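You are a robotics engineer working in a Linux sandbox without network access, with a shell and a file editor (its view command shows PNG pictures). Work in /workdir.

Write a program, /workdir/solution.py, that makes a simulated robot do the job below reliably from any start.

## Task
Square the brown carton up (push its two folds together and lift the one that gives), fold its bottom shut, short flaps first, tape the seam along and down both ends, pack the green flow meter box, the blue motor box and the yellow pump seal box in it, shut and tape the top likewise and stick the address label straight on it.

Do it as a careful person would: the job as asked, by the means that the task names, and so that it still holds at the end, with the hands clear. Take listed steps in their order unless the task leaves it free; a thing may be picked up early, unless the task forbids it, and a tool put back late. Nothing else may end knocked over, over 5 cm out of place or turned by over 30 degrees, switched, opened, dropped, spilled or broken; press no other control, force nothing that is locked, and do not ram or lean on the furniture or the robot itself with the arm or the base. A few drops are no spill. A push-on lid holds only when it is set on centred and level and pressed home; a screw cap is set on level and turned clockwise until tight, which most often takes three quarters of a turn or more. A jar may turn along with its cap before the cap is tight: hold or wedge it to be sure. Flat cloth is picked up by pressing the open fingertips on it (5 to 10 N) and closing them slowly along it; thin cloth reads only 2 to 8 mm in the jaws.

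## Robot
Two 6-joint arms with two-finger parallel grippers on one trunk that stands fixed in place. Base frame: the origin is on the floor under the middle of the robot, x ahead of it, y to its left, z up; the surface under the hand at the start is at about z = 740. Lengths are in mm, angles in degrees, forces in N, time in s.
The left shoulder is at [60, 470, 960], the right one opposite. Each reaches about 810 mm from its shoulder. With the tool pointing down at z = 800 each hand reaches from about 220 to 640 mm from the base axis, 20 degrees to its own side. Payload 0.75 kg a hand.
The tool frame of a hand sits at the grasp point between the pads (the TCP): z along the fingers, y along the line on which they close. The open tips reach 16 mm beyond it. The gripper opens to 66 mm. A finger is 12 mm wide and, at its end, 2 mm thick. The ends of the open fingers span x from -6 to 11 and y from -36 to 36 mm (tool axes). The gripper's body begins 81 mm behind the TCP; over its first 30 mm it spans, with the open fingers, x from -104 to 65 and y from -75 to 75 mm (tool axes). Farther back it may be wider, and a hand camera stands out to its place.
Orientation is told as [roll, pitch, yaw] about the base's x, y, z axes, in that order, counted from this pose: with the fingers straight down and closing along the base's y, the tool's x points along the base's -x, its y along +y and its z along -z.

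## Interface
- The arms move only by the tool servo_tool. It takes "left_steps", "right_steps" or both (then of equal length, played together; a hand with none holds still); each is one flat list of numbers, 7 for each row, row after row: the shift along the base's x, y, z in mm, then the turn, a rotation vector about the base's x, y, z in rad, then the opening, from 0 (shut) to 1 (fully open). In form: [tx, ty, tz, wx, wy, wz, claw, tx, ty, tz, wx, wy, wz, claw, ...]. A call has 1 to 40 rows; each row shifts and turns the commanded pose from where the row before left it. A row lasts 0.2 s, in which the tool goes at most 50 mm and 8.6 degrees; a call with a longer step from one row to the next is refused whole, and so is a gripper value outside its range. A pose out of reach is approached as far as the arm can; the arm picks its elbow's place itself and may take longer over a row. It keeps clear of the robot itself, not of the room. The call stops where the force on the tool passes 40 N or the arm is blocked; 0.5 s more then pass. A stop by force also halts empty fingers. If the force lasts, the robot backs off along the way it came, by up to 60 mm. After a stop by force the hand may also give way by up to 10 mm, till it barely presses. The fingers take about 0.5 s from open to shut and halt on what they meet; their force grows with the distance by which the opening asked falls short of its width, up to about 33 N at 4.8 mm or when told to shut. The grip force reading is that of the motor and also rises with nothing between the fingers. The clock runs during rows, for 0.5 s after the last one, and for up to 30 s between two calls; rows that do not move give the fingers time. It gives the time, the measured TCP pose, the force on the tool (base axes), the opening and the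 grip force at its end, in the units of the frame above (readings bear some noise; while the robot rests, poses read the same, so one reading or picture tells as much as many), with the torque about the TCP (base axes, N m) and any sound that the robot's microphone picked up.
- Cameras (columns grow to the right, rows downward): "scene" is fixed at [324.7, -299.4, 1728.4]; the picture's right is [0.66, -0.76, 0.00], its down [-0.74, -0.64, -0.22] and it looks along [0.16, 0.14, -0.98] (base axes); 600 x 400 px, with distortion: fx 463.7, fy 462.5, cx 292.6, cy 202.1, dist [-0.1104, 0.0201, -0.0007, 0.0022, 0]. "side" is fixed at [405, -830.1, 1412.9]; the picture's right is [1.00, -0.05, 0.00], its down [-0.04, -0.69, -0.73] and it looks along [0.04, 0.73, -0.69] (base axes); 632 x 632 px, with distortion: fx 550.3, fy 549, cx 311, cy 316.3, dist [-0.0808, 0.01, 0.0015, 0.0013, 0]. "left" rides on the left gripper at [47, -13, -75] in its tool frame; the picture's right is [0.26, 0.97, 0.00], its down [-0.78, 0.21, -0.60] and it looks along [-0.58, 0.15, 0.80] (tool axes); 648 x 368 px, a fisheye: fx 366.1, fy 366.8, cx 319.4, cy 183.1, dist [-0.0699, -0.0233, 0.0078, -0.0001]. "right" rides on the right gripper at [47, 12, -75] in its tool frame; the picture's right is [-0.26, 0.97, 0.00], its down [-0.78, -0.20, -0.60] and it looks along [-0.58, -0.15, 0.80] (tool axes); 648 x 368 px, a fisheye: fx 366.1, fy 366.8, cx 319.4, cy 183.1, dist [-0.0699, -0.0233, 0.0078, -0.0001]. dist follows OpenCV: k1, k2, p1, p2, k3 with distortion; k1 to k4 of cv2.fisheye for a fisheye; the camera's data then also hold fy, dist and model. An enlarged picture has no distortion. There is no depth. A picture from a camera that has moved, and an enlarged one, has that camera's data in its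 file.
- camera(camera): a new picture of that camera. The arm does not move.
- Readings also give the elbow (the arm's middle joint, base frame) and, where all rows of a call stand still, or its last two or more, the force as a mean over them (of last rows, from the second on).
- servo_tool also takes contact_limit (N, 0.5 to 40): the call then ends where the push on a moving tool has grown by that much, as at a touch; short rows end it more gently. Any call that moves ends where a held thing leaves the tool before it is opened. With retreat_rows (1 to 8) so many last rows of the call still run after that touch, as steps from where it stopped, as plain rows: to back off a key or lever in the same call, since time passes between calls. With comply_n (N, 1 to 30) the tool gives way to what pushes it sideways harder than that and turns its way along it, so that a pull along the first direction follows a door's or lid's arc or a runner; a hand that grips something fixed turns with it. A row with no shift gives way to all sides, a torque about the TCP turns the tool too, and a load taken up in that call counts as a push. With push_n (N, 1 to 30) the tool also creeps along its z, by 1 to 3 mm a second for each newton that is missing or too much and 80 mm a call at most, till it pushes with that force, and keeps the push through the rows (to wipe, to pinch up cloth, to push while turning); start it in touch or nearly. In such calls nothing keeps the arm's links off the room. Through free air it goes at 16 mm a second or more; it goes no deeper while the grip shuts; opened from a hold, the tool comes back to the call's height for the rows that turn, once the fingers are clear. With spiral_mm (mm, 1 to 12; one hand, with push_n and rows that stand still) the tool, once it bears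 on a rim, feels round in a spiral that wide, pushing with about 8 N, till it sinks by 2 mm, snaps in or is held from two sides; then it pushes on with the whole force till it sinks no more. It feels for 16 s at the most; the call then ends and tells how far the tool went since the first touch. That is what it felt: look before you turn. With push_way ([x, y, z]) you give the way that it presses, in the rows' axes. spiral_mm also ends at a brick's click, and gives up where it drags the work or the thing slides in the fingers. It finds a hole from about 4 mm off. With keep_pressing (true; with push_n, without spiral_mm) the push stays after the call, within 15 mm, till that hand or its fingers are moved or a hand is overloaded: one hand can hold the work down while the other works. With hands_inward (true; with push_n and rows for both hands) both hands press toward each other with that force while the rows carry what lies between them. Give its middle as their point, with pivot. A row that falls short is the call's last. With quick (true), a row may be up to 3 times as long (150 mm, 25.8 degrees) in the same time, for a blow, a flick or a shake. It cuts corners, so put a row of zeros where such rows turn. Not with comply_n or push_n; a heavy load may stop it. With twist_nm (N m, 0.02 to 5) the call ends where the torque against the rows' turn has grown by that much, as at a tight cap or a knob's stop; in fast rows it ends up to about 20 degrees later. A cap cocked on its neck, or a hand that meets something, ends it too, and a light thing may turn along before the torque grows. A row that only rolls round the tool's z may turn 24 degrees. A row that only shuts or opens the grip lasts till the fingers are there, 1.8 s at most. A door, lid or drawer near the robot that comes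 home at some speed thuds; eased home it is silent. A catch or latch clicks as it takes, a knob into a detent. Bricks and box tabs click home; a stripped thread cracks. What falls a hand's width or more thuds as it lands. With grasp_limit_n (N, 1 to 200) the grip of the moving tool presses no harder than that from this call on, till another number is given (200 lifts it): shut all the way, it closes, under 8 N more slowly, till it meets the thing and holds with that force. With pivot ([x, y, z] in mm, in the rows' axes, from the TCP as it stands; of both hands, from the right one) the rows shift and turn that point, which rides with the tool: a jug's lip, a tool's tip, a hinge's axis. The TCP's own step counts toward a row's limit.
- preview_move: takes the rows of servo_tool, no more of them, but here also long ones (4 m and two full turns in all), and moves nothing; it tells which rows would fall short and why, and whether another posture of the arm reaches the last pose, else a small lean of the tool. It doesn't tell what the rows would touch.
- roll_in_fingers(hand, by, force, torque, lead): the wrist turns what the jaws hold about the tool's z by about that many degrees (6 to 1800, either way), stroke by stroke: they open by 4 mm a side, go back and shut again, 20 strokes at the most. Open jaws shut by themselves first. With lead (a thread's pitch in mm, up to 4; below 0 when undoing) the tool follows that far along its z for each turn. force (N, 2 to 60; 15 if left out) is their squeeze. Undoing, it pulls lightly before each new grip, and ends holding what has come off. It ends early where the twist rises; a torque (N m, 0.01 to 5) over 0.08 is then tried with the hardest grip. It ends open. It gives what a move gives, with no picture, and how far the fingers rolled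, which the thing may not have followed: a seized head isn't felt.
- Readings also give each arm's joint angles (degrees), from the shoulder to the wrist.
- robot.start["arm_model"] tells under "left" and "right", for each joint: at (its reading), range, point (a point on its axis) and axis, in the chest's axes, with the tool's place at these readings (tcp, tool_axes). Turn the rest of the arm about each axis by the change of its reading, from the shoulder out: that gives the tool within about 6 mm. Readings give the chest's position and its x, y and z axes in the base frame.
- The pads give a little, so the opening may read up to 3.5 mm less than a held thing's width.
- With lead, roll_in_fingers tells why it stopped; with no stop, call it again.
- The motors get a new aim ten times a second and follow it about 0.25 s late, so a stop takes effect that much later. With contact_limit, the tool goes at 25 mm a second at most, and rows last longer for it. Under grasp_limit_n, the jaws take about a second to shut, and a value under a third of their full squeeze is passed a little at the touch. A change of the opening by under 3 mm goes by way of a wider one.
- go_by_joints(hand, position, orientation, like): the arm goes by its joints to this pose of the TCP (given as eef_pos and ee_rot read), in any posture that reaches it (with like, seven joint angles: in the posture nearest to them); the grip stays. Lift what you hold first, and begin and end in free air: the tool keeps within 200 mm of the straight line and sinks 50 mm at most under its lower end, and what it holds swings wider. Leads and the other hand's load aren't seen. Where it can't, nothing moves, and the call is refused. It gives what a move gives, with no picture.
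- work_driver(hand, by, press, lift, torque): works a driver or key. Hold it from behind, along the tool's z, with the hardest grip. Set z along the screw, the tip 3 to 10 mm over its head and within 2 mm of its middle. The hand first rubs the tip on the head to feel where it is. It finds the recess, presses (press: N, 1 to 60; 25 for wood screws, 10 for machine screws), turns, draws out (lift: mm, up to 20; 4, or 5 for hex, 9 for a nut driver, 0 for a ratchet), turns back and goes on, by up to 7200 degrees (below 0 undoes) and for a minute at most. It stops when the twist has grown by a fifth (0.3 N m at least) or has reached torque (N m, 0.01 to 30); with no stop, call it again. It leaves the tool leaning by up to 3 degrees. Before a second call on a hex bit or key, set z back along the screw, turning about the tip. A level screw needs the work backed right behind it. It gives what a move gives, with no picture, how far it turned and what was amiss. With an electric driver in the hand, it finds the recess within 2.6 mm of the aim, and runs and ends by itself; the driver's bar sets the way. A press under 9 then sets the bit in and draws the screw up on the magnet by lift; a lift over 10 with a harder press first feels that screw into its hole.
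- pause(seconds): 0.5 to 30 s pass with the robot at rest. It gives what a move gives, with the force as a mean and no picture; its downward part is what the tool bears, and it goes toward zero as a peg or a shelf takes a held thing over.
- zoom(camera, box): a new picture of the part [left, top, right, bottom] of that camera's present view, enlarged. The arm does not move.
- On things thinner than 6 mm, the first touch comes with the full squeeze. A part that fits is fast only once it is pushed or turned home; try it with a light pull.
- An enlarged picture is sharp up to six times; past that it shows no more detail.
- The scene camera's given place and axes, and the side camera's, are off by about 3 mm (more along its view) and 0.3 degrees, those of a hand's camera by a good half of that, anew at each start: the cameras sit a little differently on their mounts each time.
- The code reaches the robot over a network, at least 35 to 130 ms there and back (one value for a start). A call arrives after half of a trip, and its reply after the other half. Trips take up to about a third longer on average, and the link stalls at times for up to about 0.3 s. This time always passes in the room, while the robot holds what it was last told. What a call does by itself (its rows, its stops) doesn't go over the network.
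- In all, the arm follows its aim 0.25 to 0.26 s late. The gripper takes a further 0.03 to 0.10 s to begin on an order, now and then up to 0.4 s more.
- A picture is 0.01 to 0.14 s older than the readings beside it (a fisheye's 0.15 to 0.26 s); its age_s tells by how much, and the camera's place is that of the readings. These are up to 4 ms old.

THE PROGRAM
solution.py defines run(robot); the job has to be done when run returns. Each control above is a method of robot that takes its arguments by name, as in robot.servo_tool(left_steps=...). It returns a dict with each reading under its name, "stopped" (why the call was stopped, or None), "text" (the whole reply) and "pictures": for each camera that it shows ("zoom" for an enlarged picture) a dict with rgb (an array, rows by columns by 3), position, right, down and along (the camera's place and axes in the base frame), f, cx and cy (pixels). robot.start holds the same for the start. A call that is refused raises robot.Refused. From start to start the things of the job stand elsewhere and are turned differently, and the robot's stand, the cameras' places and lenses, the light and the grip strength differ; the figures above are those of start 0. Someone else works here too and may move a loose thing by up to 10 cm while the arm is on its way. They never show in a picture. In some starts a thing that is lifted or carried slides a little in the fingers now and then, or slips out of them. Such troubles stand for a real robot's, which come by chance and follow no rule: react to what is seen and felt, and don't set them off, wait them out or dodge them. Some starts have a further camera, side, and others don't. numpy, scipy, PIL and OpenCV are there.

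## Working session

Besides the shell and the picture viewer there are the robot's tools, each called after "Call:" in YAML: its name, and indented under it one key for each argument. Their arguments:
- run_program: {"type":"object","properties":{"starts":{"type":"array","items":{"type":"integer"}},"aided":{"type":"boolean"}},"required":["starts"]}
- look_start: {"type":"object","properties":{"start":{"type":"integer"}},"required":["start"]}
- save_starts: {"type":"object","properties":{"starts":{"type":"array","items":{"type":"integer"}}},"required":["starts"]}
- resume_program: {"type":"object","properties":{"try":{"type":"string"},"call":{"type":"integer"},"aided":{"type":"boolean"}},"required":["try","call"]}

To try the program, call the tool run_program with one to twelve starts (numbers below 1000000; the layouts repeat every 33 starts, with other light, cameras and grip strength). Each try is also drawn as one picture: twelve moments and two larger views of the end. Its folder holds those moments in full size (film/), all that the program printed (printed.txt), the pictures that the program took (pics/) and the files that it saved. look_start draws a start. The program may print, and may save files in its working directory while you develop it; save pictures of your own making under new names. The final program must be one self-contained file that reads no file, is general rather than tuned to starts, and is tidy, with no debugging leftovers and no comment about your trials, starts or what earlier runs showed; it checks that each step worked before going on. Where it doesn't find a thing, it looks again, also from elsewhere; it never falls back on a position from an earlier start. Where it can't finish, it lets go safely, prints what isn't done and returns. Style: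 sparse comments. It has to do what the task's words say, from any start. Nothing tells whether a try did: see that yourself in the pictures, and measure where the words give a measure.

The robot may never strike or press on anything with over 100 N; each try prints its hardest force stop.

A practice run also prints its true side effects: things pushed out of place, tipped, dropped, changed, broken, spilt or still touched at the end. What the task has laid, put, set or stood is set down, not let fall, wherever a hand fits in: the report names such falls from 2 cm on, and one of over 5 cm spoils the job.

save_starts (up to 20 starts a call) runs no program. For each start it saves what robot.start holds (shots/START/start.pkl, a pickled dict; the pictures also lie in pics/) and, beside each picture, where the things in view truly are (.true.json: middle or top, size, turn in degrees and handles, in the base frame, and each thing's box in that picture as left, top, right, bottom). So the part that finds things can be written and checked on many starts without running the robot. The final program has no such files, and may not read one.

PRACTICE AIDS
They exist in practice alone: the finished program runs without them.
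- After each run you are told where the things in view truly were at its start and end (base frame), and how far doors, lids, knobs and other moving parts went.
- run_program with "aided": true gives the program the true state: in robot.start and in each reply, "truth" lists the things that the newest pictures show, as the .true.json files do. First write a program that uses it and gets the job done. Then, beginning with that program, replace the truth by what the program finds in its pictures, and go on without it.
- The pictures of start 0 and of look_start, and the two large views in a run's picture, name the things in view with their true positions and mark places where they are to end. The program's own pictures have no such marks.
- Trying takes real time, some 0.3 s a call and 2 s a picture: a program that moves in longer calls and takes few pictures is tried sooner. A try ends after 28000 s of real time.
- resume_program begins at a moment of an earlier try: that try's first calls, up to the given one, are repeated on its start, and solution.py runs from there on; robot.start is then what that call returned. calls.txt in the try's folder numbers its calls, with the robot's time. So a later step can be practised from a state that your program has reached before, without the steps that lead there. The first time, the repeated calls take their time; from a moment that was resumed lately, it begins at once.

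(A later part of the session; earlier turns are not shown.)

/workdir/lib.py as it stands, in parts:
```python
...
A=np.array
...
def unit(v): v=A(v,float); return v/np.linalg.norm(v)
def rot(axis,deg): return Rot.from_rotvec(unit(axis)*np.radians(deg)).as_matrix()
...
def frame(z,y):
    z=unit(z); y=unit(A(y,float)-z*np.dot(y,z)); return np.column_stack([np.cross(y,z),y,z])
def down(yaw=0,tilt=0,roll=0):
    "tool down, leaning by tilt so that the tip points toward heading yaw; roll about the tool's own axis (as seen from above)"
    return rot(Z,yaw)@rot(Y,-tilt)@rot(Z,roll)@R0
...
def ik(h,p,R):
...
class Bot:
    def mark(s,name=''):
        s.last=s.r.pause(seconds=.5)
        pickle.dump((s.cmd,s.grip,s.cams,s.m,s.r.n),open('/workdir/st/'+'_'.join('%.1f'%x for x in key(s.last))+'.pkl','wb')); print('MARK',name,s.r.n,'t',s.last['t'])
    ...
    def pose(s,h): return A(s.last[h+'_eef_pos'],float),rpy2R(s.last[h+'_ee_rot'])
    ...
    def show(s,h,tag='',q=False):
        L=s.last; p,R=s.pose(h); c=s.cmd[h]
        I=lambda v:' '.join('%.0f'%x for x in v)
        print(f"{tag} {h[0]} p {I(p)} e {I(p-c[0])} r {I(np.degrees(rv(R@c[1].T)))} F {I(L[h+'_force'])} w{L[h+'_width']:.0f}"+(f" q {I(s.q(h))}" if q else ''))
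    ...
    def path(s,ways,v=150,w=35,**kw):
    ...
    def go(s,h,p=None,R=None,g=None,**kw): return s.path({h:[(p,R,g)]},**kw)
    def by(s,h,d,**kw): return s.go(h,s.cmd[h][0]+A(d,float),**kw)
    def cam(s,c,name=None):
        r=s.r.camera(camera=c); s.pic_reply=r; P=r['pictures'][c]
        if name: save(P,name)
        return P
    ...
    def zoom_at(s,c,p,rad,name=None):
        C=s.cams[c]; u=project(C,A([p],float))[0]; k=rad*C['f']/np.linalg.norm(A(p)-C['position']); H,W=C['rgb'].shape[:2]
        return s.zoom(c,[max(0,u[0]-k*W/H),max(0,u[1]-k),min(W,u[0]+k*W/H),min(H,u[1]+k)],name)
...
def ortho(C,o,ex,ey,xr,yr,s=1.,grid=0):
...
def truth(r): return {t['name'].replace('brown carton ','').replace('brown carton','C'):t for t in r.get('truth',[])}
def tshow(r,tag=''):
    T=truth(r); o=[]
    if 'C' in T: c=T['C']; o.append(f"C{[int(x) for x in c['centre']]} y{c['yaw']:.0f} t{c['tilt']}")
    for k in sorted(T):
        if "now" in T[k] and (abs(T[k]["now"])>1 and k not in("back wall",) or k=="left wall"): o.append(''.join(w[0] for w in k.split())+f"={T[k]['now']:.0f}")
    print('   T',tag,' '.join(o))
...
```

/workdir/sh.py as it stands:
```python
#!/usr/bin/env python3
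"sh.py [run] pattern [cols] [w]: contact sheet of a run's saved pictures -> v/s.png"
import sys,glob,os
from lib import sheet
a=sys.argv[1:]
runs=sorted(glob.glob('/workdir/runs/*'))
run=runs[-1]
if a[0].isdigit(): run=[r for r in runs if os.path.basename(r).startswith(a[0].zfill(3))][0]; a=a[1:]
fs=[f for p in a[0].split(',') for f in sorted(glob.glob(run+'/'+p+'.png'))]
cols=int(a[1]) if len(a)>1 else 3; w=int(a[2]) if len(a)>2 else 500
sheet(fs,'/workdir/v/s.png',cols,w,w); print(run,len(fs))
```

Call:
resume_program:
  try: "023_start5"
  call: 57
  aided: true

```text
start 5: the program ran to its end; ended at 111 s after 31 calls; force stops 0; side effects: none; picture: runs/024_start5/film.png
truly, at the start (base frame, mm): brown carton middle [380.0, -180.0, 742.0], turned -90.0 degrees; green flow meter box middle [337.0, 102.0, 759.0], turned -162.0 degrees; brown carton inside top [335.0, -180.0, 823.0], turned -90.0 degrees; blue motor box middle [365.0, 189.0, 760.0], turned -115.0 degrees; yellow pump seal box middle [535.0, -29.0, 754.0], turned -147.0 degrees; address label middle [468.0, 110.0, 815.0], turned -90.0 degrees; brown carton back wall middle [380.0, -340.0, 751.0], turned to 178.0 degrees (shut 90.0, open 0.0); brown carton back top flap middle [471.0, -340.0, 751.0], turned to 0.0 degrees (shut 90.0, open 0.0); brown carton back bottom flap middle [289.0, -340.0, 751.0], turned to 0.0 degrees (shut 90.0, open 0.0); label feeder middle [501.0, 110.0, 777.0], turned -90.0 degrees; brown carton left wall middle [380.0, -155.0, 748.0], turned to 2.0 degrees (shut 90.0, open 0.0); brown carton front top flap middle [471.0, -180.0, 742.0], turned to 0.0 degrees (shut 90.0, open 0.0); brown carton left top flap middle [467.0, -155.0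, 748.0], turned to 0.0 degrees (shut 90.0, open 0.0); brown carton front bottom flap middle [289.0, -180.0, 742.0], turned to 0.0 degrees (shut 90.0, open 0.0); brown carton left bottom flap middle [293.0, -155.0, 748.0], turned to 0.0 degrees (shut 90.0, open 0.0); red tape gun middle [399.0, -616.0, 769.0], turned 10.0 degrees
truly, at the end (base frame, mm): brown carton middle [412.0, -66.0, 871.0], turned 179.0 degrees; green flow meter box middle [337.0, 102.0, 759.0], turned -162.0 degrees; brown carton inside top [411.0, -148.0, 916.0], turned 179.0 degrees; blue motor box middle [365.0, 189.0, 760.0], turned -115.0 degrees; yellow pump seal box middle [539.0, -24.0, 754.0], turned -148.0 degrees; address label middle [468.0, 110.0, 815.0], turned -90.0 degrees; brown carton left bottom flap middle [498.0, -148.0, 959.0], turned to 6.5 degrees (shut 90.0, open 0.0); brown carton left wall middle [503.0, -149.0, 871.0], turned to 79.3 degrees (shut 90.0, open 0.0); brown carton front bottom flap middle [413.0, -65.0, 963.0], turned to -1.4 degrees (shut 90.0, open 0.0); brown carton back bottom flap middle [379.0, -227.0, 963.0], turned to -1.2 degrees (shut 90.0, open 0.0); brown carton back wall middle [379.0, -227.0, 871.0], turned to 100.7 degrees (shut 90.0, open 0.0); brown carton left top flap middle [502.0, -149.0, 784.0], turned to 1.2 degrees (shut 90.0, open 0.0); brown carton right bottom flap middle [289.0, -143.0, 959.0], turned to 0.0 degrees (shut 90.0, open 0.0); brown carton right wall middle [289.0, -144.0, 871.0], turned to 79.3 degrees (shut 90.0, open 0.0); brown carton front top flap middle [412.0, -66.0, 780.0], turned to 0.2 degrees (shut 90.0, open 0.0); brown carton back top flap middle [379.0, -226.0, 780.0], turned to 1.1 degrees (shut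 90.0, open 0.0)
truly, parts that move: brown carton back wall turns from 90 (shut) to 0 (open) degrees: 178 at the start, 100.5 to 178 on the way, 100.7 at the end; brown carton back top flap turns from 90 (shut) to 0 (open) degrees: 0 at the start, -0.2 to 1.1 on the way, 1.1 at the end; brown carton back bottom flap turns from 90 (shut) to 0 (open) degrees: 0 at the start, -2.6 to 0 on the way, -1.2 at the end; brown carton left wall turns from 90 (shut) to 0 (open) degrees: 2 at the start, 2 to 79.5 on the way, 79.3 at the end; brown carton front top flap turns from 90 (shut) to 0 (open) degrees: 0 at the start, 0 to 1.4 on the way, 0.2 at the end; brown carton left top flap turns from 90 (shut) to 0 (open) degrees: 0 at the start, 0 to 1.3 on the way, 1.2 at the end; brown carton front bottom flap turns from 90 (shut) to 0 (open) degrees: 0 at the start, -2.4 to 0.4 on the way, -1.4 at the end; brown carton left bottom flap turns from 90 (shut) to 0 (open) degrees: 0 at the start, 0 to 24.5 on the way, 6.5 at the end
state mismatch 0.5000000000000284
[ 491.  -152.5  871. ] [1.   0.01 0.  ]
 r p 620 -153 997 e -4 2 -3 r -0 0 1 F -17 -10 -5 w0 q 29 40 47 1 61 25
   T 0 C[493, -72, 871] y-179 t90 bbf=-1 ftf=1 lbf=3 ltf=1 lw=79 rw=79
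 r p 604 -156 988 e 2 -1 -12 r -0 1 -0 F 18 8 2 w0
   T 15 C[473, -72, 871] y-179 t90 bbf=-1 ftf=1 lbf=2 ltf=1 lw=79 rw=79
 r p 584 -156 987 e 1 -1 -12 r -0 1 0 F 17 9 2 w0
   T 30 C[458, -72, 871] y-179 t90 bbf=-1 ftf=1 lbf=3 ltf=1 lw=79 rw=79
 r p 568 -157 986 e 2 -2 -8 r -0 0 0 F 17 9 3 w0
   T 45 C[435, -70, 871] y-178 t90 bbf=-1 ftf=1 lbf=3 ltf=1 lw=79 rw=79
 r p 552 -157 976 e 2 -2 -9 r -0 0 -0 F 16 9 3 w0
   T 60 C[425, -70, 871] y-178 t90 bbf=-1 ftf=1 lbf=6 ltf=1 lw=79 rw=79
 r p 540 -157 969 e 3 -3 -3 r 0 -0 -0 F 14 7 4 w0
   T 75 C[425, -70, 871] y-178 t90 bbf=-1 ftf=1 lbf=12 ltf=1 lw=79 rw=79
 r p 533 -157 967 e 4 -3 11 r 1 -1 -0 F 11 5 10 w0
   T 90 C[425, -70, 871] y-178 t90 bbf=-1 ftf=1 lbf=17 ltf=1 lw=79 rw=79
 r p 529 -156 959 e 4 -2 21 r 2 -2 -0 F 2 -1 13 w0
   T free C[395, -67, 871] y-178 t90 bbf=-1 fbf=-1 ftf=1 lbf=6 ltf=1 lw=79 rw=79
MARK f90 77 t 100.6
   T 90 C[395, -67, 871] y-178 t90 bbf=-1 fbf=-1 ftf=1 lbf=6 ltf=1 lw=79 rw=79
 r p 533 -153 940 e -6 0 1 r -0 -0 -0 F -15 -10 -3 w0
   T 110 C[395, -67, 872] y-178 t90 bbf=-1 fbf=-1 ftf=1 lbf=5 ltf=1 lw=79 rw=79
 r p 537 -150 927 e -4 3 7 r 1 -1 0 F 2 1 6 w0
   T 130 C[404, -69, 877] y-178 t91 bbf=-1 fbf=-1 ftf=1 lbf=8 ltf=1 lw=79 rw=79
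 r p 544 -150 919 e -4 3 17 r 1 -1 -0 F -10 -5 10 w0
   T 150 C[426, -72, 890] y-178 t92 bbf=-1 fbf=-2 ftf=1 lbf=24 ltf=1 lw=79
 r p 562 -152 914 e 1 1 25 r 2 -2 -0 F -7 -6 14 w0
   T free C[412, -66, 871] y179 t90 bbf=-1 btf=1 fbf=-1 lbf=6 ltf=1 lw=79 rw=79
MARK f150 88 t 110.5
```

```bash
cd /workdir && python3 sh.py 'b*,c*' 4 340
```

```text
/workdir/runs/024_start5 8
```

View /workdir/v/s.png

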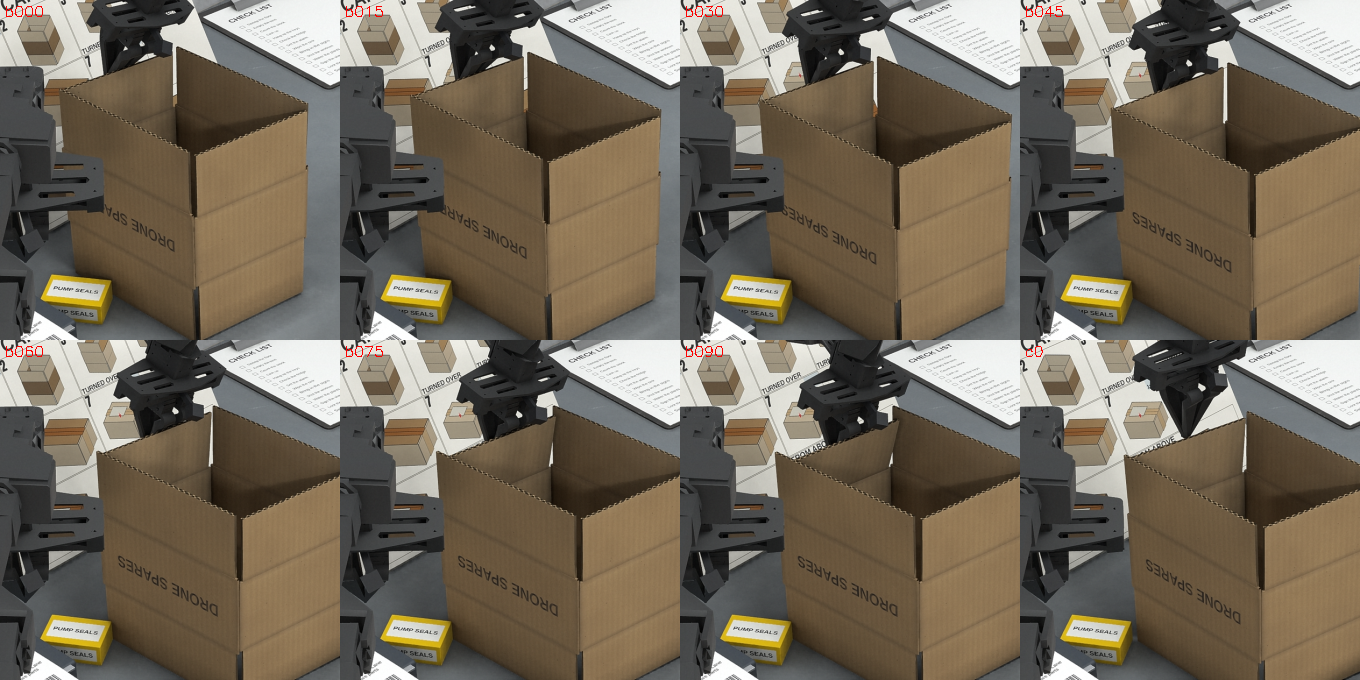

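```bash
cd /workdir
cat > solution.py <<'E'
import sys; sys.path.insert(0,'/workdir')
from lib import *
def run(robot):
    b=Bot(robot); h='left'; C=robot.start['pictures']['scene']
    p=A([420,150,1150.]); v=unit(p-C['position']); z=unit(A([1,-.6,0])-v*(A([1,-.6,0])@v)); o=[]
    b.go('right',[350,-450,1000])
    for k,(y,g) in enumerate(((v,0.),(np.cross(z,v),0.),(np.cross(z,v),1.))):
        R=frame(z,y)
        S=ik(h,p,R); print(S); b.goj(h,p,R,S[0]); b.go(h,g=g); b.last=b.r.pause(seconds=.5)
        P=b.zoom_at('scene',p-z*90,140); p1,R1=b.pose(h)
        im=ortho(P,p1,R1[:,2],R1[:,0] if k==0 else R1[:,1],(-260,40),(-130,130),2.5,20); o.append(im)
    cv2.imwrite('/workdir/v/s.png',np.hstack([o[0],o[2]]))
E
```

```text
(no output)
```

Call:
run_program:
  starts: [5]

```text
start 5: the program ran to its end; ended at 18 s after 13 calls; force stops 0; side effects: none; picture: runs/025_start5/film.png
truly, at the start (base frame, mm): brown carton middle [380.0, -180.0, 742.0], turned -90.0 degrees; green flow meter box middle [337.0, 102.0, 759.0], turned -162.0 degrees; brown carton inside top [335.0, -180.0, 823.0], turned -90.0 degrees; blue motor box middle [365.0, 189.0, 760.0], turned -115.0 degrees; yellow pump seal box middle [535.0, -29.0, 754.0], turned -147.0 degrees; address label middle [468.0, 110.0, 815.0], turned -90.0 degrees; brown carton back wall middle [380.0, -340.0, 751.0], turned to 178.0 degrees (shut 90.0, open 0.0); brown carton back top flap middle [471.0, -340.0, 751.0], turned to 0.0 degrees (shut 90.0, open 0.0); brown carton back bottom flap middle [289.0, -340.0, 751.0], turned to 0.0 degrees (shut 90.0, open 0.0); label feeder middle [501.0, 110.0, 777.0], turned -90.0 degrees; brown carton left wall middle [380.0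, -155.0, 748.0], turned to 2.0 degrees (shut 90.0, open 0.0); brown carton front top flap middle [471.0, -180.0, 742.0], turned to 0.0 degrees (shut 90.0, open 0.0); brown carton left top flap middle [467.0, -155.0, 748.0], turned to 0.0 degrees (shut 90.0, open 0.0); brown carton front bottom flap middle [289.0, -180.0, 742.0], turned to 0.0 degrees (shut 90.0, open 0.0); brown carton left bottom flap middle [293.0, -155.0, 748.0], turned to 0.0 degrees (shut 90.0, open 0.0); red tape gun middle [399.0, -616.0, 769.0], turned 10.0 degrees
truly, at the end (base frame, mm): brown carton middle [380.0, -180.0, 742.0], turned -90.0 degrees; green flow meter box middle [337.0, 102.0, 759.0], turned -162.0 degrees; brown carton inside top [335.0, -180.0, 823.0], turned -90.0 degrees; blue motor box middle [365.0, 189.0, 760.0], turned -115.0 degrees; yellow pump seal box middle [535.0, -29.0, 754.0], turned -147.0 degrees; address label middle [468.0, 110.0, 815.0], turned -90.0 degrees; brown carton back wall middle [380.0, -340.0, 751.0], turned to 178.0 degrees (shut 90.0, open 0.0); brown carton back bottom flap middle [289.0, -340.0, 751.0], turned to 0.0 degrees (shut 90.0, open 0.0); red tape gun middle [399.0, -616.0, 769.0], turned 10.0 degrees; brown carton back top flap middle [471.0, -340.0, 751.0], turned to 0.0 degrees (shut 90.0, open 0.0); label feeder middle [501.0, 110.0, 777.0], turned -90.0 degrees; brown carton front bottom flap middle [289.0, -180.0, 742.0], turned to 0.0 degrees (shut 90.0, open 0.0); brown carton left wall middle [380.0, -155.0, 748.0], turned to 2.0 degrees (shut 90.0, open 0.0); brown carton left bottom flap middle [293.0, -155.0, 748.0], turned to 0.0 degrees (shut 90.0, open 0.0); brown carton front top flap middle [471.0, -180.0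, 742.0], turned to 0.0 degrees (shut 90.0, open 0.0); brown carton left top flap middle [467.0, -155.0, 748.0], turned to 0.0 degrees (shut 90.0, open 0.0)
truly, parts that move: brown carton back wall turns from 90 (shut) to 0 (open) degrees: 178 at the start, 178 to 178 on the way, 178 at the end; brown carton back top flap turns from 90 (shut) to 0 (open) degrees: 0 at the start, 0 to 0 on the way, 0 at the end; brown carton back bottom flap turns from 90 (shut) to 0 (open) degrees: 0 at the start, 0 to 0 on the way, 0 at the end; brown carton left wall turns from 90 (shut) to 0 (open) degrees: 2 at the start, 2 to 2 on the way, 2 at the end; brown carton front top flap turns from 90 (shut) to 0 (open) degrees: 0 at the start, 0 to 0 on the way, 0 at the end; brown carton left top flap turns from 90 (shut) to 0 (open) degrees: 0 at the start, 0 to 0 on the way, 0 at the end; brown carton front bottom flap turns from 90 (shut) to 0 (open) degrees: 0 at the start, 0 to 0 on the way, 0 at the end; brown carton left bottom flap turns from 90 (shut) to 0 (open) degrees: 0 at the start, 0 to 0 on the way, 0 at the end
[array([  47.6 ,   -8.32,  124.01, -152.64,   33.04, -141.01]), array([ 47.6 ,  -8.32, 124.01,  27.36, -33.04,  38.99])]
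[array([  47.6 ,   -8.32,  124.01, -152.64,   33.04,  128.99]), array([ 47.6 ,  -8.32, 124.01,  27.36, -33.04, -51.01])]
[array([  47.6 ,   -8.32,  124.01, -152.64,   33.04,  128.99]), array([ 47.6 ,  -8.32, 124.01,  27.36, -33.04, -51.01])]
```

View /workdir/v/s.png

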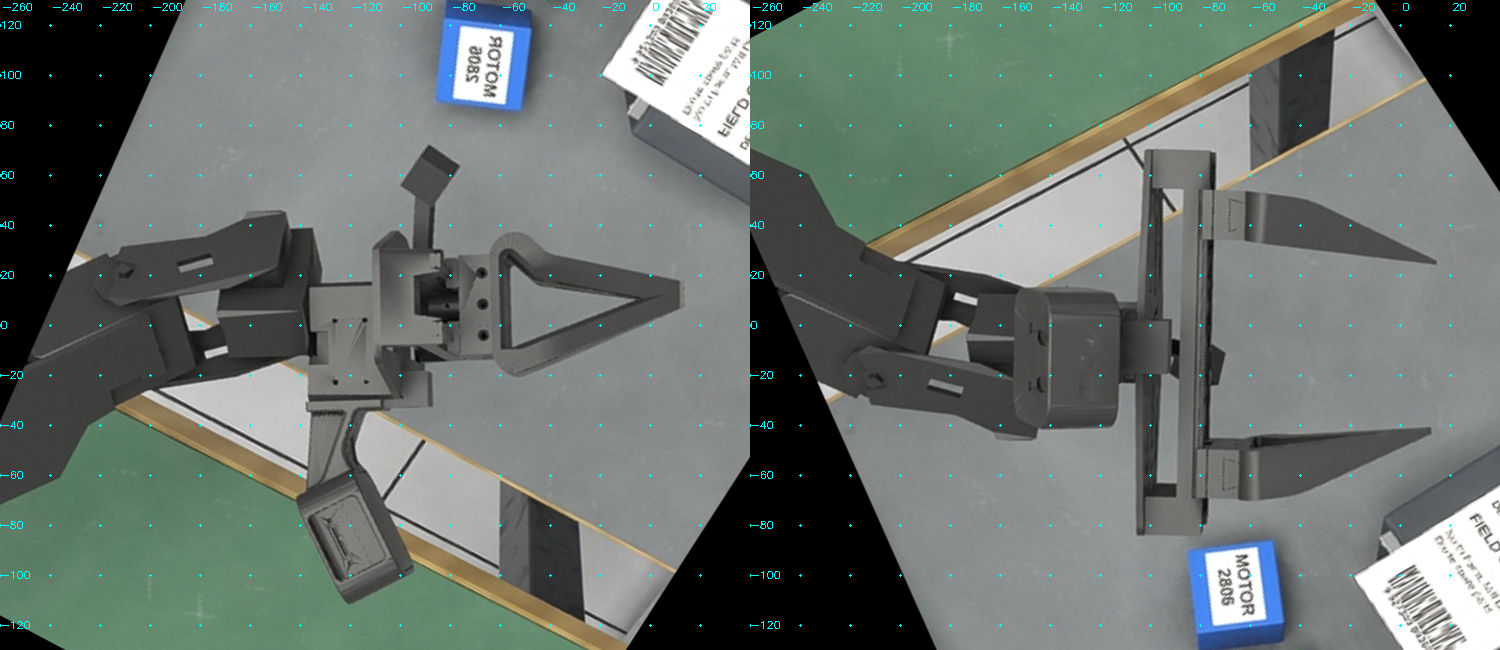

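```bash
cd /workdir
cat > solution.py <<'E'
import sys; sys.path.insert(0,'/workdir')
from lib import *
def box(b):
    b.cam('scene'); T=truth(b.pic_reply)
    a,c=A(T['C']['centre']),A(T['back wall']['centre']); l,r=A(T['left wall']['centre']),A(T['right wall']['centre'])
    u=unit((l-r)*[1,1,0]); v=unit((a-c)*[1,1,0]); return (a+c)/2,u*np.sign(u[0]),v*np.sign(v[1])
def run(robot):
    b=Bot(robot); h='right'
    def pic(n): b.zoom_at('side',[430,-140,900],190,n); tshow(b.pic_reply,n); b.show(h)
    def fold(hinge,e,side,name,move=np.zeros(3),last=150):
        k=np.cross(Z,e)*-1; t=np.cross(Z,e); t=t*np.sign(t[1])
        Rb=down(np.degrees(np.arctan2(t[1],t[0])),side)
        def at(th,r=68): Q=rot(k,th); return hinge+Q@Z*r,Q@Rb
        p,R=at(0)
        b.path({h:[(p-R[:,2]*50,R,1),(p,)]},v=100); b.go(h,g=0.); pic(name+'0')
        hinge=hinge+move
        b.path({h:[at(0),at(12),at(24),at(36)]},v=40,w=25); pic(name+'1')
        Rb=down(np.degrees(np.arctan2(t[1],t[0])),24)
        def push(th,r,w): Q=rot(k,th); return hinge+Q@Z*r+Q@e*4-16*Rb[:,2]-e*w/2,Rb,w/66
        b.path({h:[push(40,54,30),push(60,56,30)]},v=40,w=25); pic(name+'2')
        b.path({h:[push(75,58,20),push(90,60,0)]},v=40); pic(name+'3')
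        b.path({h:[push(th,66,0) for th in np.linspace(105,last,4)]},v=40); pic(name+'4')
        b.path({h:[push(120,66,0),push(90,66,0),(push(90,66,0)[0]+Z*110,)]},v=80); pic(name+'5')
    c,u,v=box(b); print(c,u,v); n=np.cross(v,Z)
    b.by(h,[0,0,40])
    fold(c+u*106.7+v*25+Z*47.2,n,25,'a',move=A([30,20,0.]))
    b.mark('far')
    c,u,v=box(b); print(c,u,v); n=np.cross(v,Z)
    fold(c-u*106.7+v*25+Z*47.2,-n,25,'b')
    b.mark('near')
E
```

```text
(no output)
```

Call:
resume_program:
  try: "024_start5"
  call: 88
  aided: true

```text
start 5: the program ran to its end; ended at 153 s after 31 calls; force stops 0; side effects: none; picture: runs/026_start5/film.png
truly, at the start (base frame, mm): brown carton middle [380.0, -180.0, 742.0], turned -90.0 degrees; green flow meter box middle [337.0, 102.0, 759.0], turned -162.0 degrees; brown carton inside top [335.0, -180.0, 823.0], turned -90.0 degrees; blue motor box middle [365.0, 189.0, 760.0], turned -115.0 degrees; yellow pump seal box middle [535.0, -29.0, 754.0], turned -147.0 degrees; address label middle [468.0, 110.0, 815.0], turned -90.0 degrees; brown carton back wall middle [380.0, -340.0, 751.0], turned to 178.0 degrees (shut 90.0, open 0.0); brown carton back top flap middle [471.0, -340.0, 751.0], turned to 0.0 degrees (shut 90.0, open 0.0); brown carton back bottom flap middle [289.0, -340.0, 751.0], turned to 0.0 degrees (shut 90.0, open 0.0); label feeder middle [501.0, 110.0, 777.0], turned -90.0 degrees; brown carton left wall middle [380.0, -155.0, 748.0], turned to 2.0 degrees (shut 90.0, open 0.0); brown carton front top flap middle [471.0, -180.0, 742.0], turned to 0.0 degrees (shut 90.0, open 0.0); brown carton left top flap middle [467.0, -155.0, 748.0], turned to 0.0 degrees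 (shut 90.0, open 0.0); brown carton front bottom flap middle [289.0, -180.0, 742.0], turned to 0.0 degrees (shut 90.0, open 0.0); brown carton left bottom flap middle [293.0, -155.0, 748.0], turned to 0.0 degrees (shut 90.0, open 0.0); red tape gun middle [399.0, -616.0, 769.0], turned 10.0 degrees
truly, at the end (base frame, mm): brown carton middle [348.0, -57.0, 871.0], turned -176.0 degrees; green flow meter box middle [337.0, 102.0, 759.0], turned -162.0 degrees; brown carton inside top [355.0, -138.0, 916.0], turned -176.0 degrees; blue motor box middle [365.0, 189.0, 760.0], turned -115.0 degrees; yellow pump seal box middle [545.0, -10.0, 754.0], turned -149.0 degrees; address label middle [468.0, 110.0, 815.0], turned -90.0 degrees; brown carton front bottom flap middle [348.0, -56.0, 963.0], turned to -1.1 degrees (shut 90.0, open 0.0); brown carton right bottom flap middle [238.0, -146.0, 959.0], turned to 0.0 degrees (shut 90.0, open 0.0); brown carton back bottom flap middle [341.0, -221.0, 963.0], turned to -1.0 degrees (shut 90.0, open 0.0); brown carton left bottom flap middle [446.0, -131.0, 959.0], turned to 7.6 degrees (shut 90.0, open 0.0); brown carton right wall middle [238.0, -147.0, 871.0], turned to 82.8 degrees (shut 90.0, open 0.0); brown carton back wall middle [341.0, -220.0, 871.0], turned to 97.2 degrees (shut 90.0, open 0.0); brown carton left wall middle [451.0, -131.0, 871.0], turned to 82.8 degrees (shut 90.0, open 0.0); label feeder middle [501.0, 110.0, 777.0], turned -90.0 degrees; brown carton front top flap middle [348.0, -58.0, 780.0], turned to 1.1 degrees (shut 90.0, open 0.0); brown carton right top flap middle [238.0, -146.0, 784.0], turned to -0.0 degrees (shut 90.0, open 0.0)
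truly, parts that move: brown carton back wall turns from 90 (shut) to 0 (open) degrees: 178 at the start, 95.9 to 178 on the way, 97.2 at the end; brown carton back top flap turns from 90 (shut) to 0 (open) degrees: 0 at the start, -1.2 to 1.1 on the way, 0 at the end; brown carton back bottom flap turns from 90 (shut) to 0 (open) degrees: 0 at the start, -1.2 to 0 on the way, -1 at the end; brown carton left wall turns from 90 (shut) to 0 (open) degrees: 2 at the start, 2 to 84.1 on the way, 82.8 at the end; brown carton front top flap turns from 90 (shut) to 0 (open) degrees: 0 at the start, 0 to 4.8 on the way, 1.1 at the end; brown carton left top flap turns from 90 (shut) to 0 (open) degrees: 0 at the start, 0 to 1.2 on the way, 1.1 at the end; brown carton front bottom flap turns from 90 (shut) to 0 (open) degrees: 0 at the start, -2.4 to 0.4 on the way, -1.1 at the end; brown carton left bottom flap turns from 90 (shut) to 0 (open) degrees: 0 at the start, -1.4 to 41.6 on the way, 7.6 at the end
state mismatch 0.10000000000002274
[ 395.5 -146.5  871. ] [ 1.   -0.02  0.  ] [0.2  0.98 0.  ]
   T a0 C[413, -67, 871] y179 t90 bbf=-1 fbf=-1 ltf=1 lw=79 rw=79
 r p 507 -127 991 e 0 -2 5 r 1 1 -0 F -8 -5 -1 w3
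   T a1 C[441, -38, 886] y174 t90 bbf=-1 fbf=-2 ftf=5 lbf=42 ltf=1 lw=84 rw=84
 r p 499 -94 981 e 1 3 8 r 1 1 1 F 6 6 6 w2
   T a2 C[405, -38, 871] y175 t90 bbf=-1 fbf=-1 lbf=19 ltf=1 lw=84 rw=84
 r p 479 -102 956 e 3 -3 -8 r -0 2 -0 F 14 8 2 w30
   T a3 C[385, -32, 873] y177 t90 bbf=-1 btf=-1 fbf=-1 ftf=3 ltf=1 lw=82 rw=82
 r p 480 -99 955 e 3 -0 18 r 2 -0 -0 F 1 1 13 w2
   T a4 C[429, -44, 897] y178 t93 bbf=-1 fbf=-1 ftf=3 lbf=24 ltf=1 lw=81 rw=81
 r p 527 -110 943 e 27 -6 66 r 6 -6 -2 F -6 -10 29 w3
   T a5 C[373, -39, 959] y178 t88 bbf=-1 fbf=-2 lbf=-1 ltf=1 lw=82 rw=82
 r p 471 -100 1042 e -0 -2 -5 r 0 2 0 F -10 -9 -6 w2
MARK far 104 t 132.8
[ 359.  -119.5  962. ] [ 1.   -0.03 -0.  ] [ 0.17  0.99 -0.  ]
   T b0 C[348, -57, 871] y-176 t90 fbf=-1 ftf=1 lbf=8 lw=83 rw=83
 r p 257 -92 1082 e -0 -1 4 r 1 1 -0 F 1 1 3 w0
   T b1 C[348, -57, 871] y-176 t90 fbf=-1 ftf=1 lbf=8 lw=83 rw=83
 r p 293 -100 1065 e -3 -1 1 r -0 1 -1 F -9 -6 -3 w0
   T b2 C[348, -57, 871] y-176 t90 fbf=-1 ftf=1 lbf=8 lw=83 rw=83
 r p 314 -108 1061 e -2 1 6 r 1 1 0 F -0 2 4 w30
   T b3 C[348, -57, 871] y-176 t90 fbf=-1 ftf=1 lbf=8 lw=83 rw=83
 r p 316 -110 1034 e 2 -2 6 r 1 1 -0 F 1 1 4 w0
   T b4 C[348, -57, 871] y-176 t90 fbf=-1 ftf=1 lbf=8 lw=83 rw=83
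 r p 292 -106 970 e 1 -2 2 r 0 1 0 F 6 4 2 w0
   T b5 C[348, -57, 871] y-176 t90 fbf=-1 ftf=1 lbf=8 lw=83 rw=83
 r p 318 -110 1138 e -3 -0 0 r 0 1 1 F -6 -7 -6 w0
MARK near 119 t 152.9
```

```bash
cd /workdir && python3 sh.py 'a*,b*' 6 280
```

```text
/workdir/runs/026_start5 12
```

View /workdir/v/s.png

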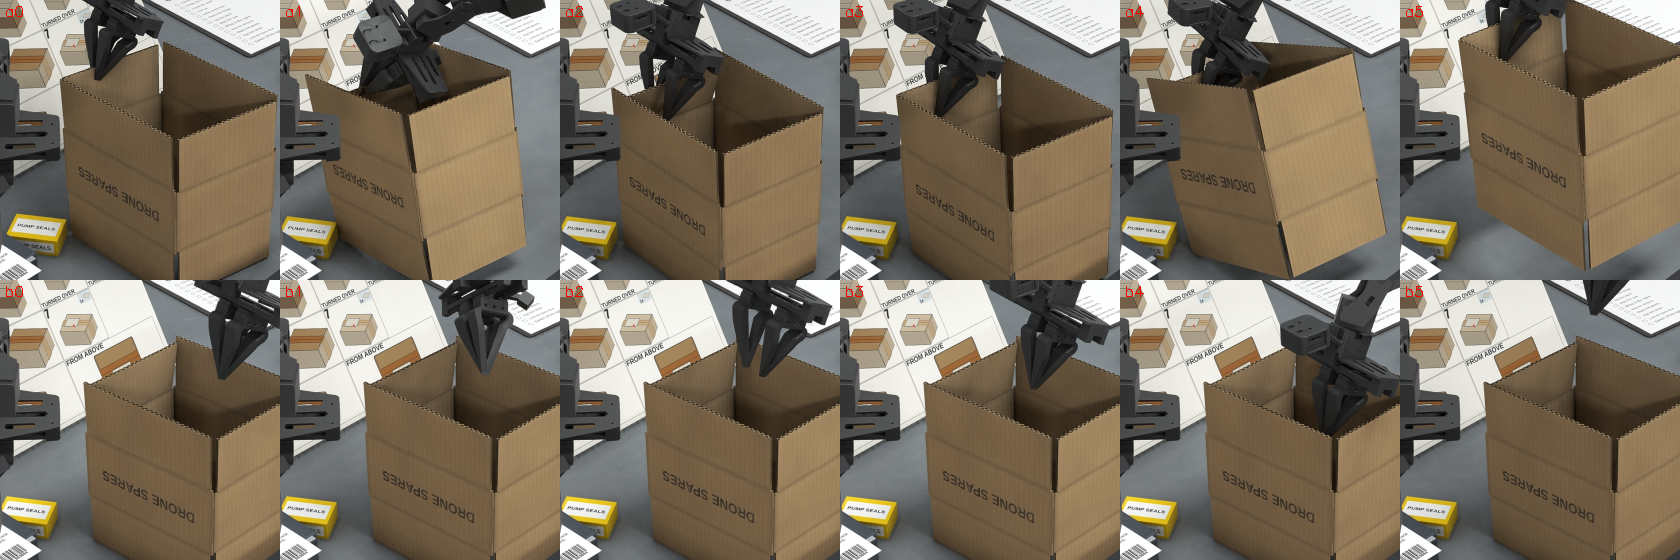

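```bash
cd /workdir && cat > solution.py <<'E'
import sys; sys.path.insert(0,'/workdir')
from lib import *
def box(b):
    b.cam('scene'); T=truth(b.pic_reply)
    a,c=A(T['C']['centre']),A(T['back wall']['centre']); l,r=A(T['left wall']['centre']),A(T['right wall']['centre'])
    u=unit((l-r)*[1,1,0]); v=unit((a-c)*[1,1,0]); return (a+c)/2,u*np.sign(u[0]),v*np.sign(v[1])
def run(robot):
    b=Bot(robot); h='right'
    def pic(n): b.zoom_at('side',[430,-140,900],190,n); tshow(b.pic_reply,n); b.show(h)
    def fold(hinge,e,side,name,move=np.zeros(3),last=140):
        k=np.cross(e,Z); t=np.cross(Z,e); t=t*np.sign(t[1])
        Rb=down(np.degrees(np.arctan2(t[1],t[0])),side)
        def at(th,r=70): Q=rot(k,th); return hinge+Q@Z*r,Q@Rb
        p,R=at(0)
        b.path({h:[(p-R[:,2]*50,R,1),(p,)]},v=100); b.go(h,g=0.)
        hinge=hinge+Z*5; b.go(h,*at(0))
        hinge=hinge+move
        b.path({h:[at(0),at(20),at(40),at(62)]},v=50,w=30); pic(name+'1')
        def push(th,r,w,turn): Q=rot(k,th); Qt=rot(k,turn); R=Qt@Rb; return hinge+Q@Z*r+Q@e*2-16*R[:,2]-Qt@e*w/2,R,w/66
        for i in range(1):
            b.path({h:[push(62+j,56,w,62-j*2) for j,w in enumerate((4,8,12,16,20,24,28,32))]+[push(72,56,36,30),push(75,56,36,0)]},v=40,w=25); pic(name+'2')
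        hinge=hinge-Z*5
        b.path({h:[push(90,56,20,0),push(100,58,0,0)]},v=40); pic(name+'3')
        b.path({h:[push(th,62,0,0) for th in np.linspace(110,last,4)]},v=40); pic(name+'4')
        b.path({h:[push(120,66,0,0),push(90,66,0,0),(push(90,76,0,0)[0]+Z*110,)]},v=80); pic(name+'5')
    c,u,v=box(b); print(c,u,v); n=np.cross(v,Z)
    b.by(h,[0,0,40])
    fold(c+u*106.7+v*20+Z*47.2,n,25,'a',move=A([45,20,0.]))
    b.mark('far')
    c,u,v=box(b); print(c,u,v); n=np.cross(v,Z)
    fold(c-u*106.7+v*20+Z*47.2,-n,25,'b')
    b.mark('near')
E
```

```text
(no output)
```

Call:
resume_program:
  try: "024_start5"
  call: 88
  aided: true

```text
start 5: the program ran to its end; ended at 154 s after 31 calls; force stops 2, the hardest at 42 N; side effects: pk carton right bottom is still touched; picture: runs/027_start5/film.png
truly, at the start (base frame, mm): brown carton middle [380.0, -180.0, 742.0], turned -90.0 degrees; green flow meter box middle [337.0, 102.0, 759.0], turned -162.0 degrees; brown carton inside top [335.0, -180.0, 823.0], turned -90.0 degrees; blue motor box middle [365.0, 189.0, 760.0], turned -115.0 degrees; yellow pump seal box middle [535.0, -29.0, 754.0], turned -147.0 degrees; address label middle [468.0, 110.0, 815.0], turned -90.0 degrees; brown carton back wall middle [380.0, -340.0, 751.0], turned to 178.0 degrees (shut 90.0, open 0.0); brown carton back top flap middle [471.0, -340.0, 751.0], turned to 0.0 degrees (shut 90.0, open 0.0); brown carton back bottom flap middle [289.0, -340.0, 751.0], turned to 0.0 degrees (shut 90.0, open 0.0); label feeder middle [501.0, 110.0, 777.0], turned -90.0 degrees; brown carton left wall middle [380.0, -155.0, 748.0], turned to 2.0 degrees (shut 90.0, open 0.0); brown carton front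 top flap middle [471.0, -180.0, 742.0], turned to 0.0 degrees (shut 90.0, open 0.0); brown carton left top flap middle [467.0, -155.0, 748.0], turned to 0.0 degrees (shut 90.0, open 0.0); brown carton front bottom flap middle [289.0, -180.0, 742.0], turned to 0.0 degrees (shut 90.0, open 0.0); brown carton left bottom flap middle [293.0, -155.0, 748.0], turned to 0.0 degrees (shut 90.0, open 0.0); red tape gun middle [399.0, -616.0, 769.0], turned 10.0 degrees
truly, at the end (base frame, mm): brown carton middle [509.0, -36.0, 870.0], turned 163.0 degrees; green flow meter box middle [337.0, 102.0, 759.0], turned -162.0 degrees; brown carton inside top [485.0, -113.0, 915.0], turned 163.0 degrees; blue motor box middle [365.0, 189.0, 760.0], turned -115.0 degrees; yellow pump seal box middle [558.0, -3.0, 754.0], turned -138.0 degrees; address label middle [468.0, 110.0, 815.0], turned -90.0 degrees; brown carton right bottom flap middle [409.0, -88.0, 951.0], turned to 35.0 degrees (shut 90.0, open 0.0); brown carton front bottom flap middle [510.0, -34.0, 962.0], turned to -1.3 degrees (shut 90.0, open 0.0); brown carton right wall middle [387.0, -83.0, 871.0], turned to 92.6 degrees (shut 90.0, open 0.0); brown carton back bottom flap middle [468.0, -194.0, 963.0], turned to -1.4 degrees (shut 90.0, open 0.0); brown carton left bottom flap middle [556.0, -137.0, 936.0], turned to 63.1 degrees (shut 90.0, open 0.0); brown carton back wall middle [468.0, -194.0, 871.0], turned to 87.4 degrees (shut 90.0, open 0.0); brown carton right top flap middle [387.0, -83.0, 783.0], turned to 0.1 degrees (shut 90.0, open 0.0); brown carton left wall middle [591.0, -147.0, 871.0], turned to 92.6 degrees (shut 90.0, open 0.0); brown carton front top flap middle [507.0, -43.0, 780.0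], turned to 10.6 degrees (shut 90.0, open 0.0); brown carton back top flap middle [467.0, -196.0, 780.0], turned to -1.6 degrees (shut 90.0, open 0.0)
truly, parts that move: brown carton back wall turns from 90 (shut) to 0 (open) degrees: 178 at the start, 87.4 to 178 on the way, 87.4 at the end; brown carton back top flap turns from 90 (shut) to 0 (open) degrees: 0 at the start, -2.4 to 1.4 on the way, -1.6 at the end; brown carton back bottom flap turns from 90 (shut) to 0 (open) degrees: 0 at the start, -2.2 to 0 on the way, -1.4 at the end; brown carton left wall turns from 90 (shut) to 0 (open) degrees: 2 at the start, 2 to 92.6 on the way, 92.6 at the end; brown carton front top flap turns from 90 (shut) to 0 (open) degrees: 0 at the start, -0.2 to 10.6 on the way, 10.6 at the end; brown carton left top flap turns from 90 (shut) to 0 (open) degrees: 0 at the start, 0 to 1.2 on the way, 0.8 at the end; brown carton front bottom flap turns from 90 (shut) to 0 (open) degrees: 0 at the start, -1.5 to 0 on the way, -1.3 at the end; brown carton left bottom flap turns from 90 (shut) to 0 (open) degrees: 0 at the start, -1 to 119.5 on the way, 63.1 at the end
state mismatch 0.10000000000002274
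[ 395.5 -146.5  871. ] [ 1.   -0.02  0.  ] [0.2  0.98 0.  ]
   T a1 C[472, -42, 872] y169 t90 bbf=-1 btf=1 fbf=-2 lbf=58 lw=87 rw=87
 r p 490 -97 963 e -1 -0 7 r 1 2 1 F 1 1 5 w2
   T a2 C[461, -41, 871] y169 t90 bbf=-1 fbf=-1 lbf=67 lw=87 rbf=-1 rw=87
 r p 478 -104 958 e -1 -3 4 r 0 1 0 F -10 -7 0 w36
   T a3 C[481, -37, 871] y166 t90 bbf=-1 fbf=-1 lbf=93 lw=88 rbf=-1 rw=88
 r p 487 -101 931 e -6 3 7 r 1 1 0 F -5 -2 4 w0
   T a4 C[489, -40, 871] y165 t90 bbf=-1 fbf=-1 lbf=120 lw=87 rbf=-1 rw=87
 r p 500 -105 889 e -10 3 3 r 1 2 1 F -13 -7 2 w0
   T a5 C[489, -41, 871] y165 t90 bbf=-1 fbf=-1 lbf=63 lw=88 rbf=-1 rw=88
 r p 476 -103 1032 e 1 -2 -13 r -0 3 0 F -0 -1 -6 w0
MARK far 104 t 134.3
[ 464.5 -119.   871. ] [ 0.96 -0.26  0.  ] [0.3  0.95 0.  ]
   T b1 C[486, -37, 881] y164 t92 bbf=-2 fbf=-1 lbf=89 lw=88 rbf=58 rw=88
 r p 423 -92 959 e -3 -2 3 r -0 1 -1 F -13 -6 1 w3
   T b2 C[501, -50, 871] y163 t90 bbf=-1 btf=1 fbf=-1 lbf=63 lw=87 rbf=60 rw=87
 r p 429 -96 957 e -5 3 2 r 1 2 1 F 8 8 5 w36
   T b3 C[505, -46, 872] y163 t90 bbf=-1 btf=-2 fbf=-1 ftf=4 lbf=63 lw=87 rbf=51 rw=87
 r p 427 -89 966 e 7 6 42 r 5 -1 -1 F 9 4 29 w23
STOP stopped in row 6 (right hand): the force on the tool passed its limit at 42 N (the readings are from after the stop); the commanded pose is now the measured one
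   T b4 C[508, -40, 871] y163 t90 bbf=-1 btf=-2 fbf=-1 ftf=8 lbf=63 lw=90 rbf=42 rw=90
 r p 427 -80 974 e 0 0 0 r 0 0 0 F -3 -2 4 w19
STOP stopped in row 7 (right hand): the force on the tool passed its limit at 40 N (the readings are from after the stop); the commanded pose is now the measured one
   T b5 C[509, -36, 870] y163 t90 bbf=-1 btf=-2 fbf=-1 ftf=10 lbf=63 lw=92 rbf=38 rw=92
 r p 429 -74 979 e 0 0 0 r 0 0 0 F -4 -2 5 w15
MARK near 119 t 153.6
```

```bash
cd /workdir && python3 sh.py 'a*,b*' 5 300
```

```text
/workdir/runs/027_start5 10
```

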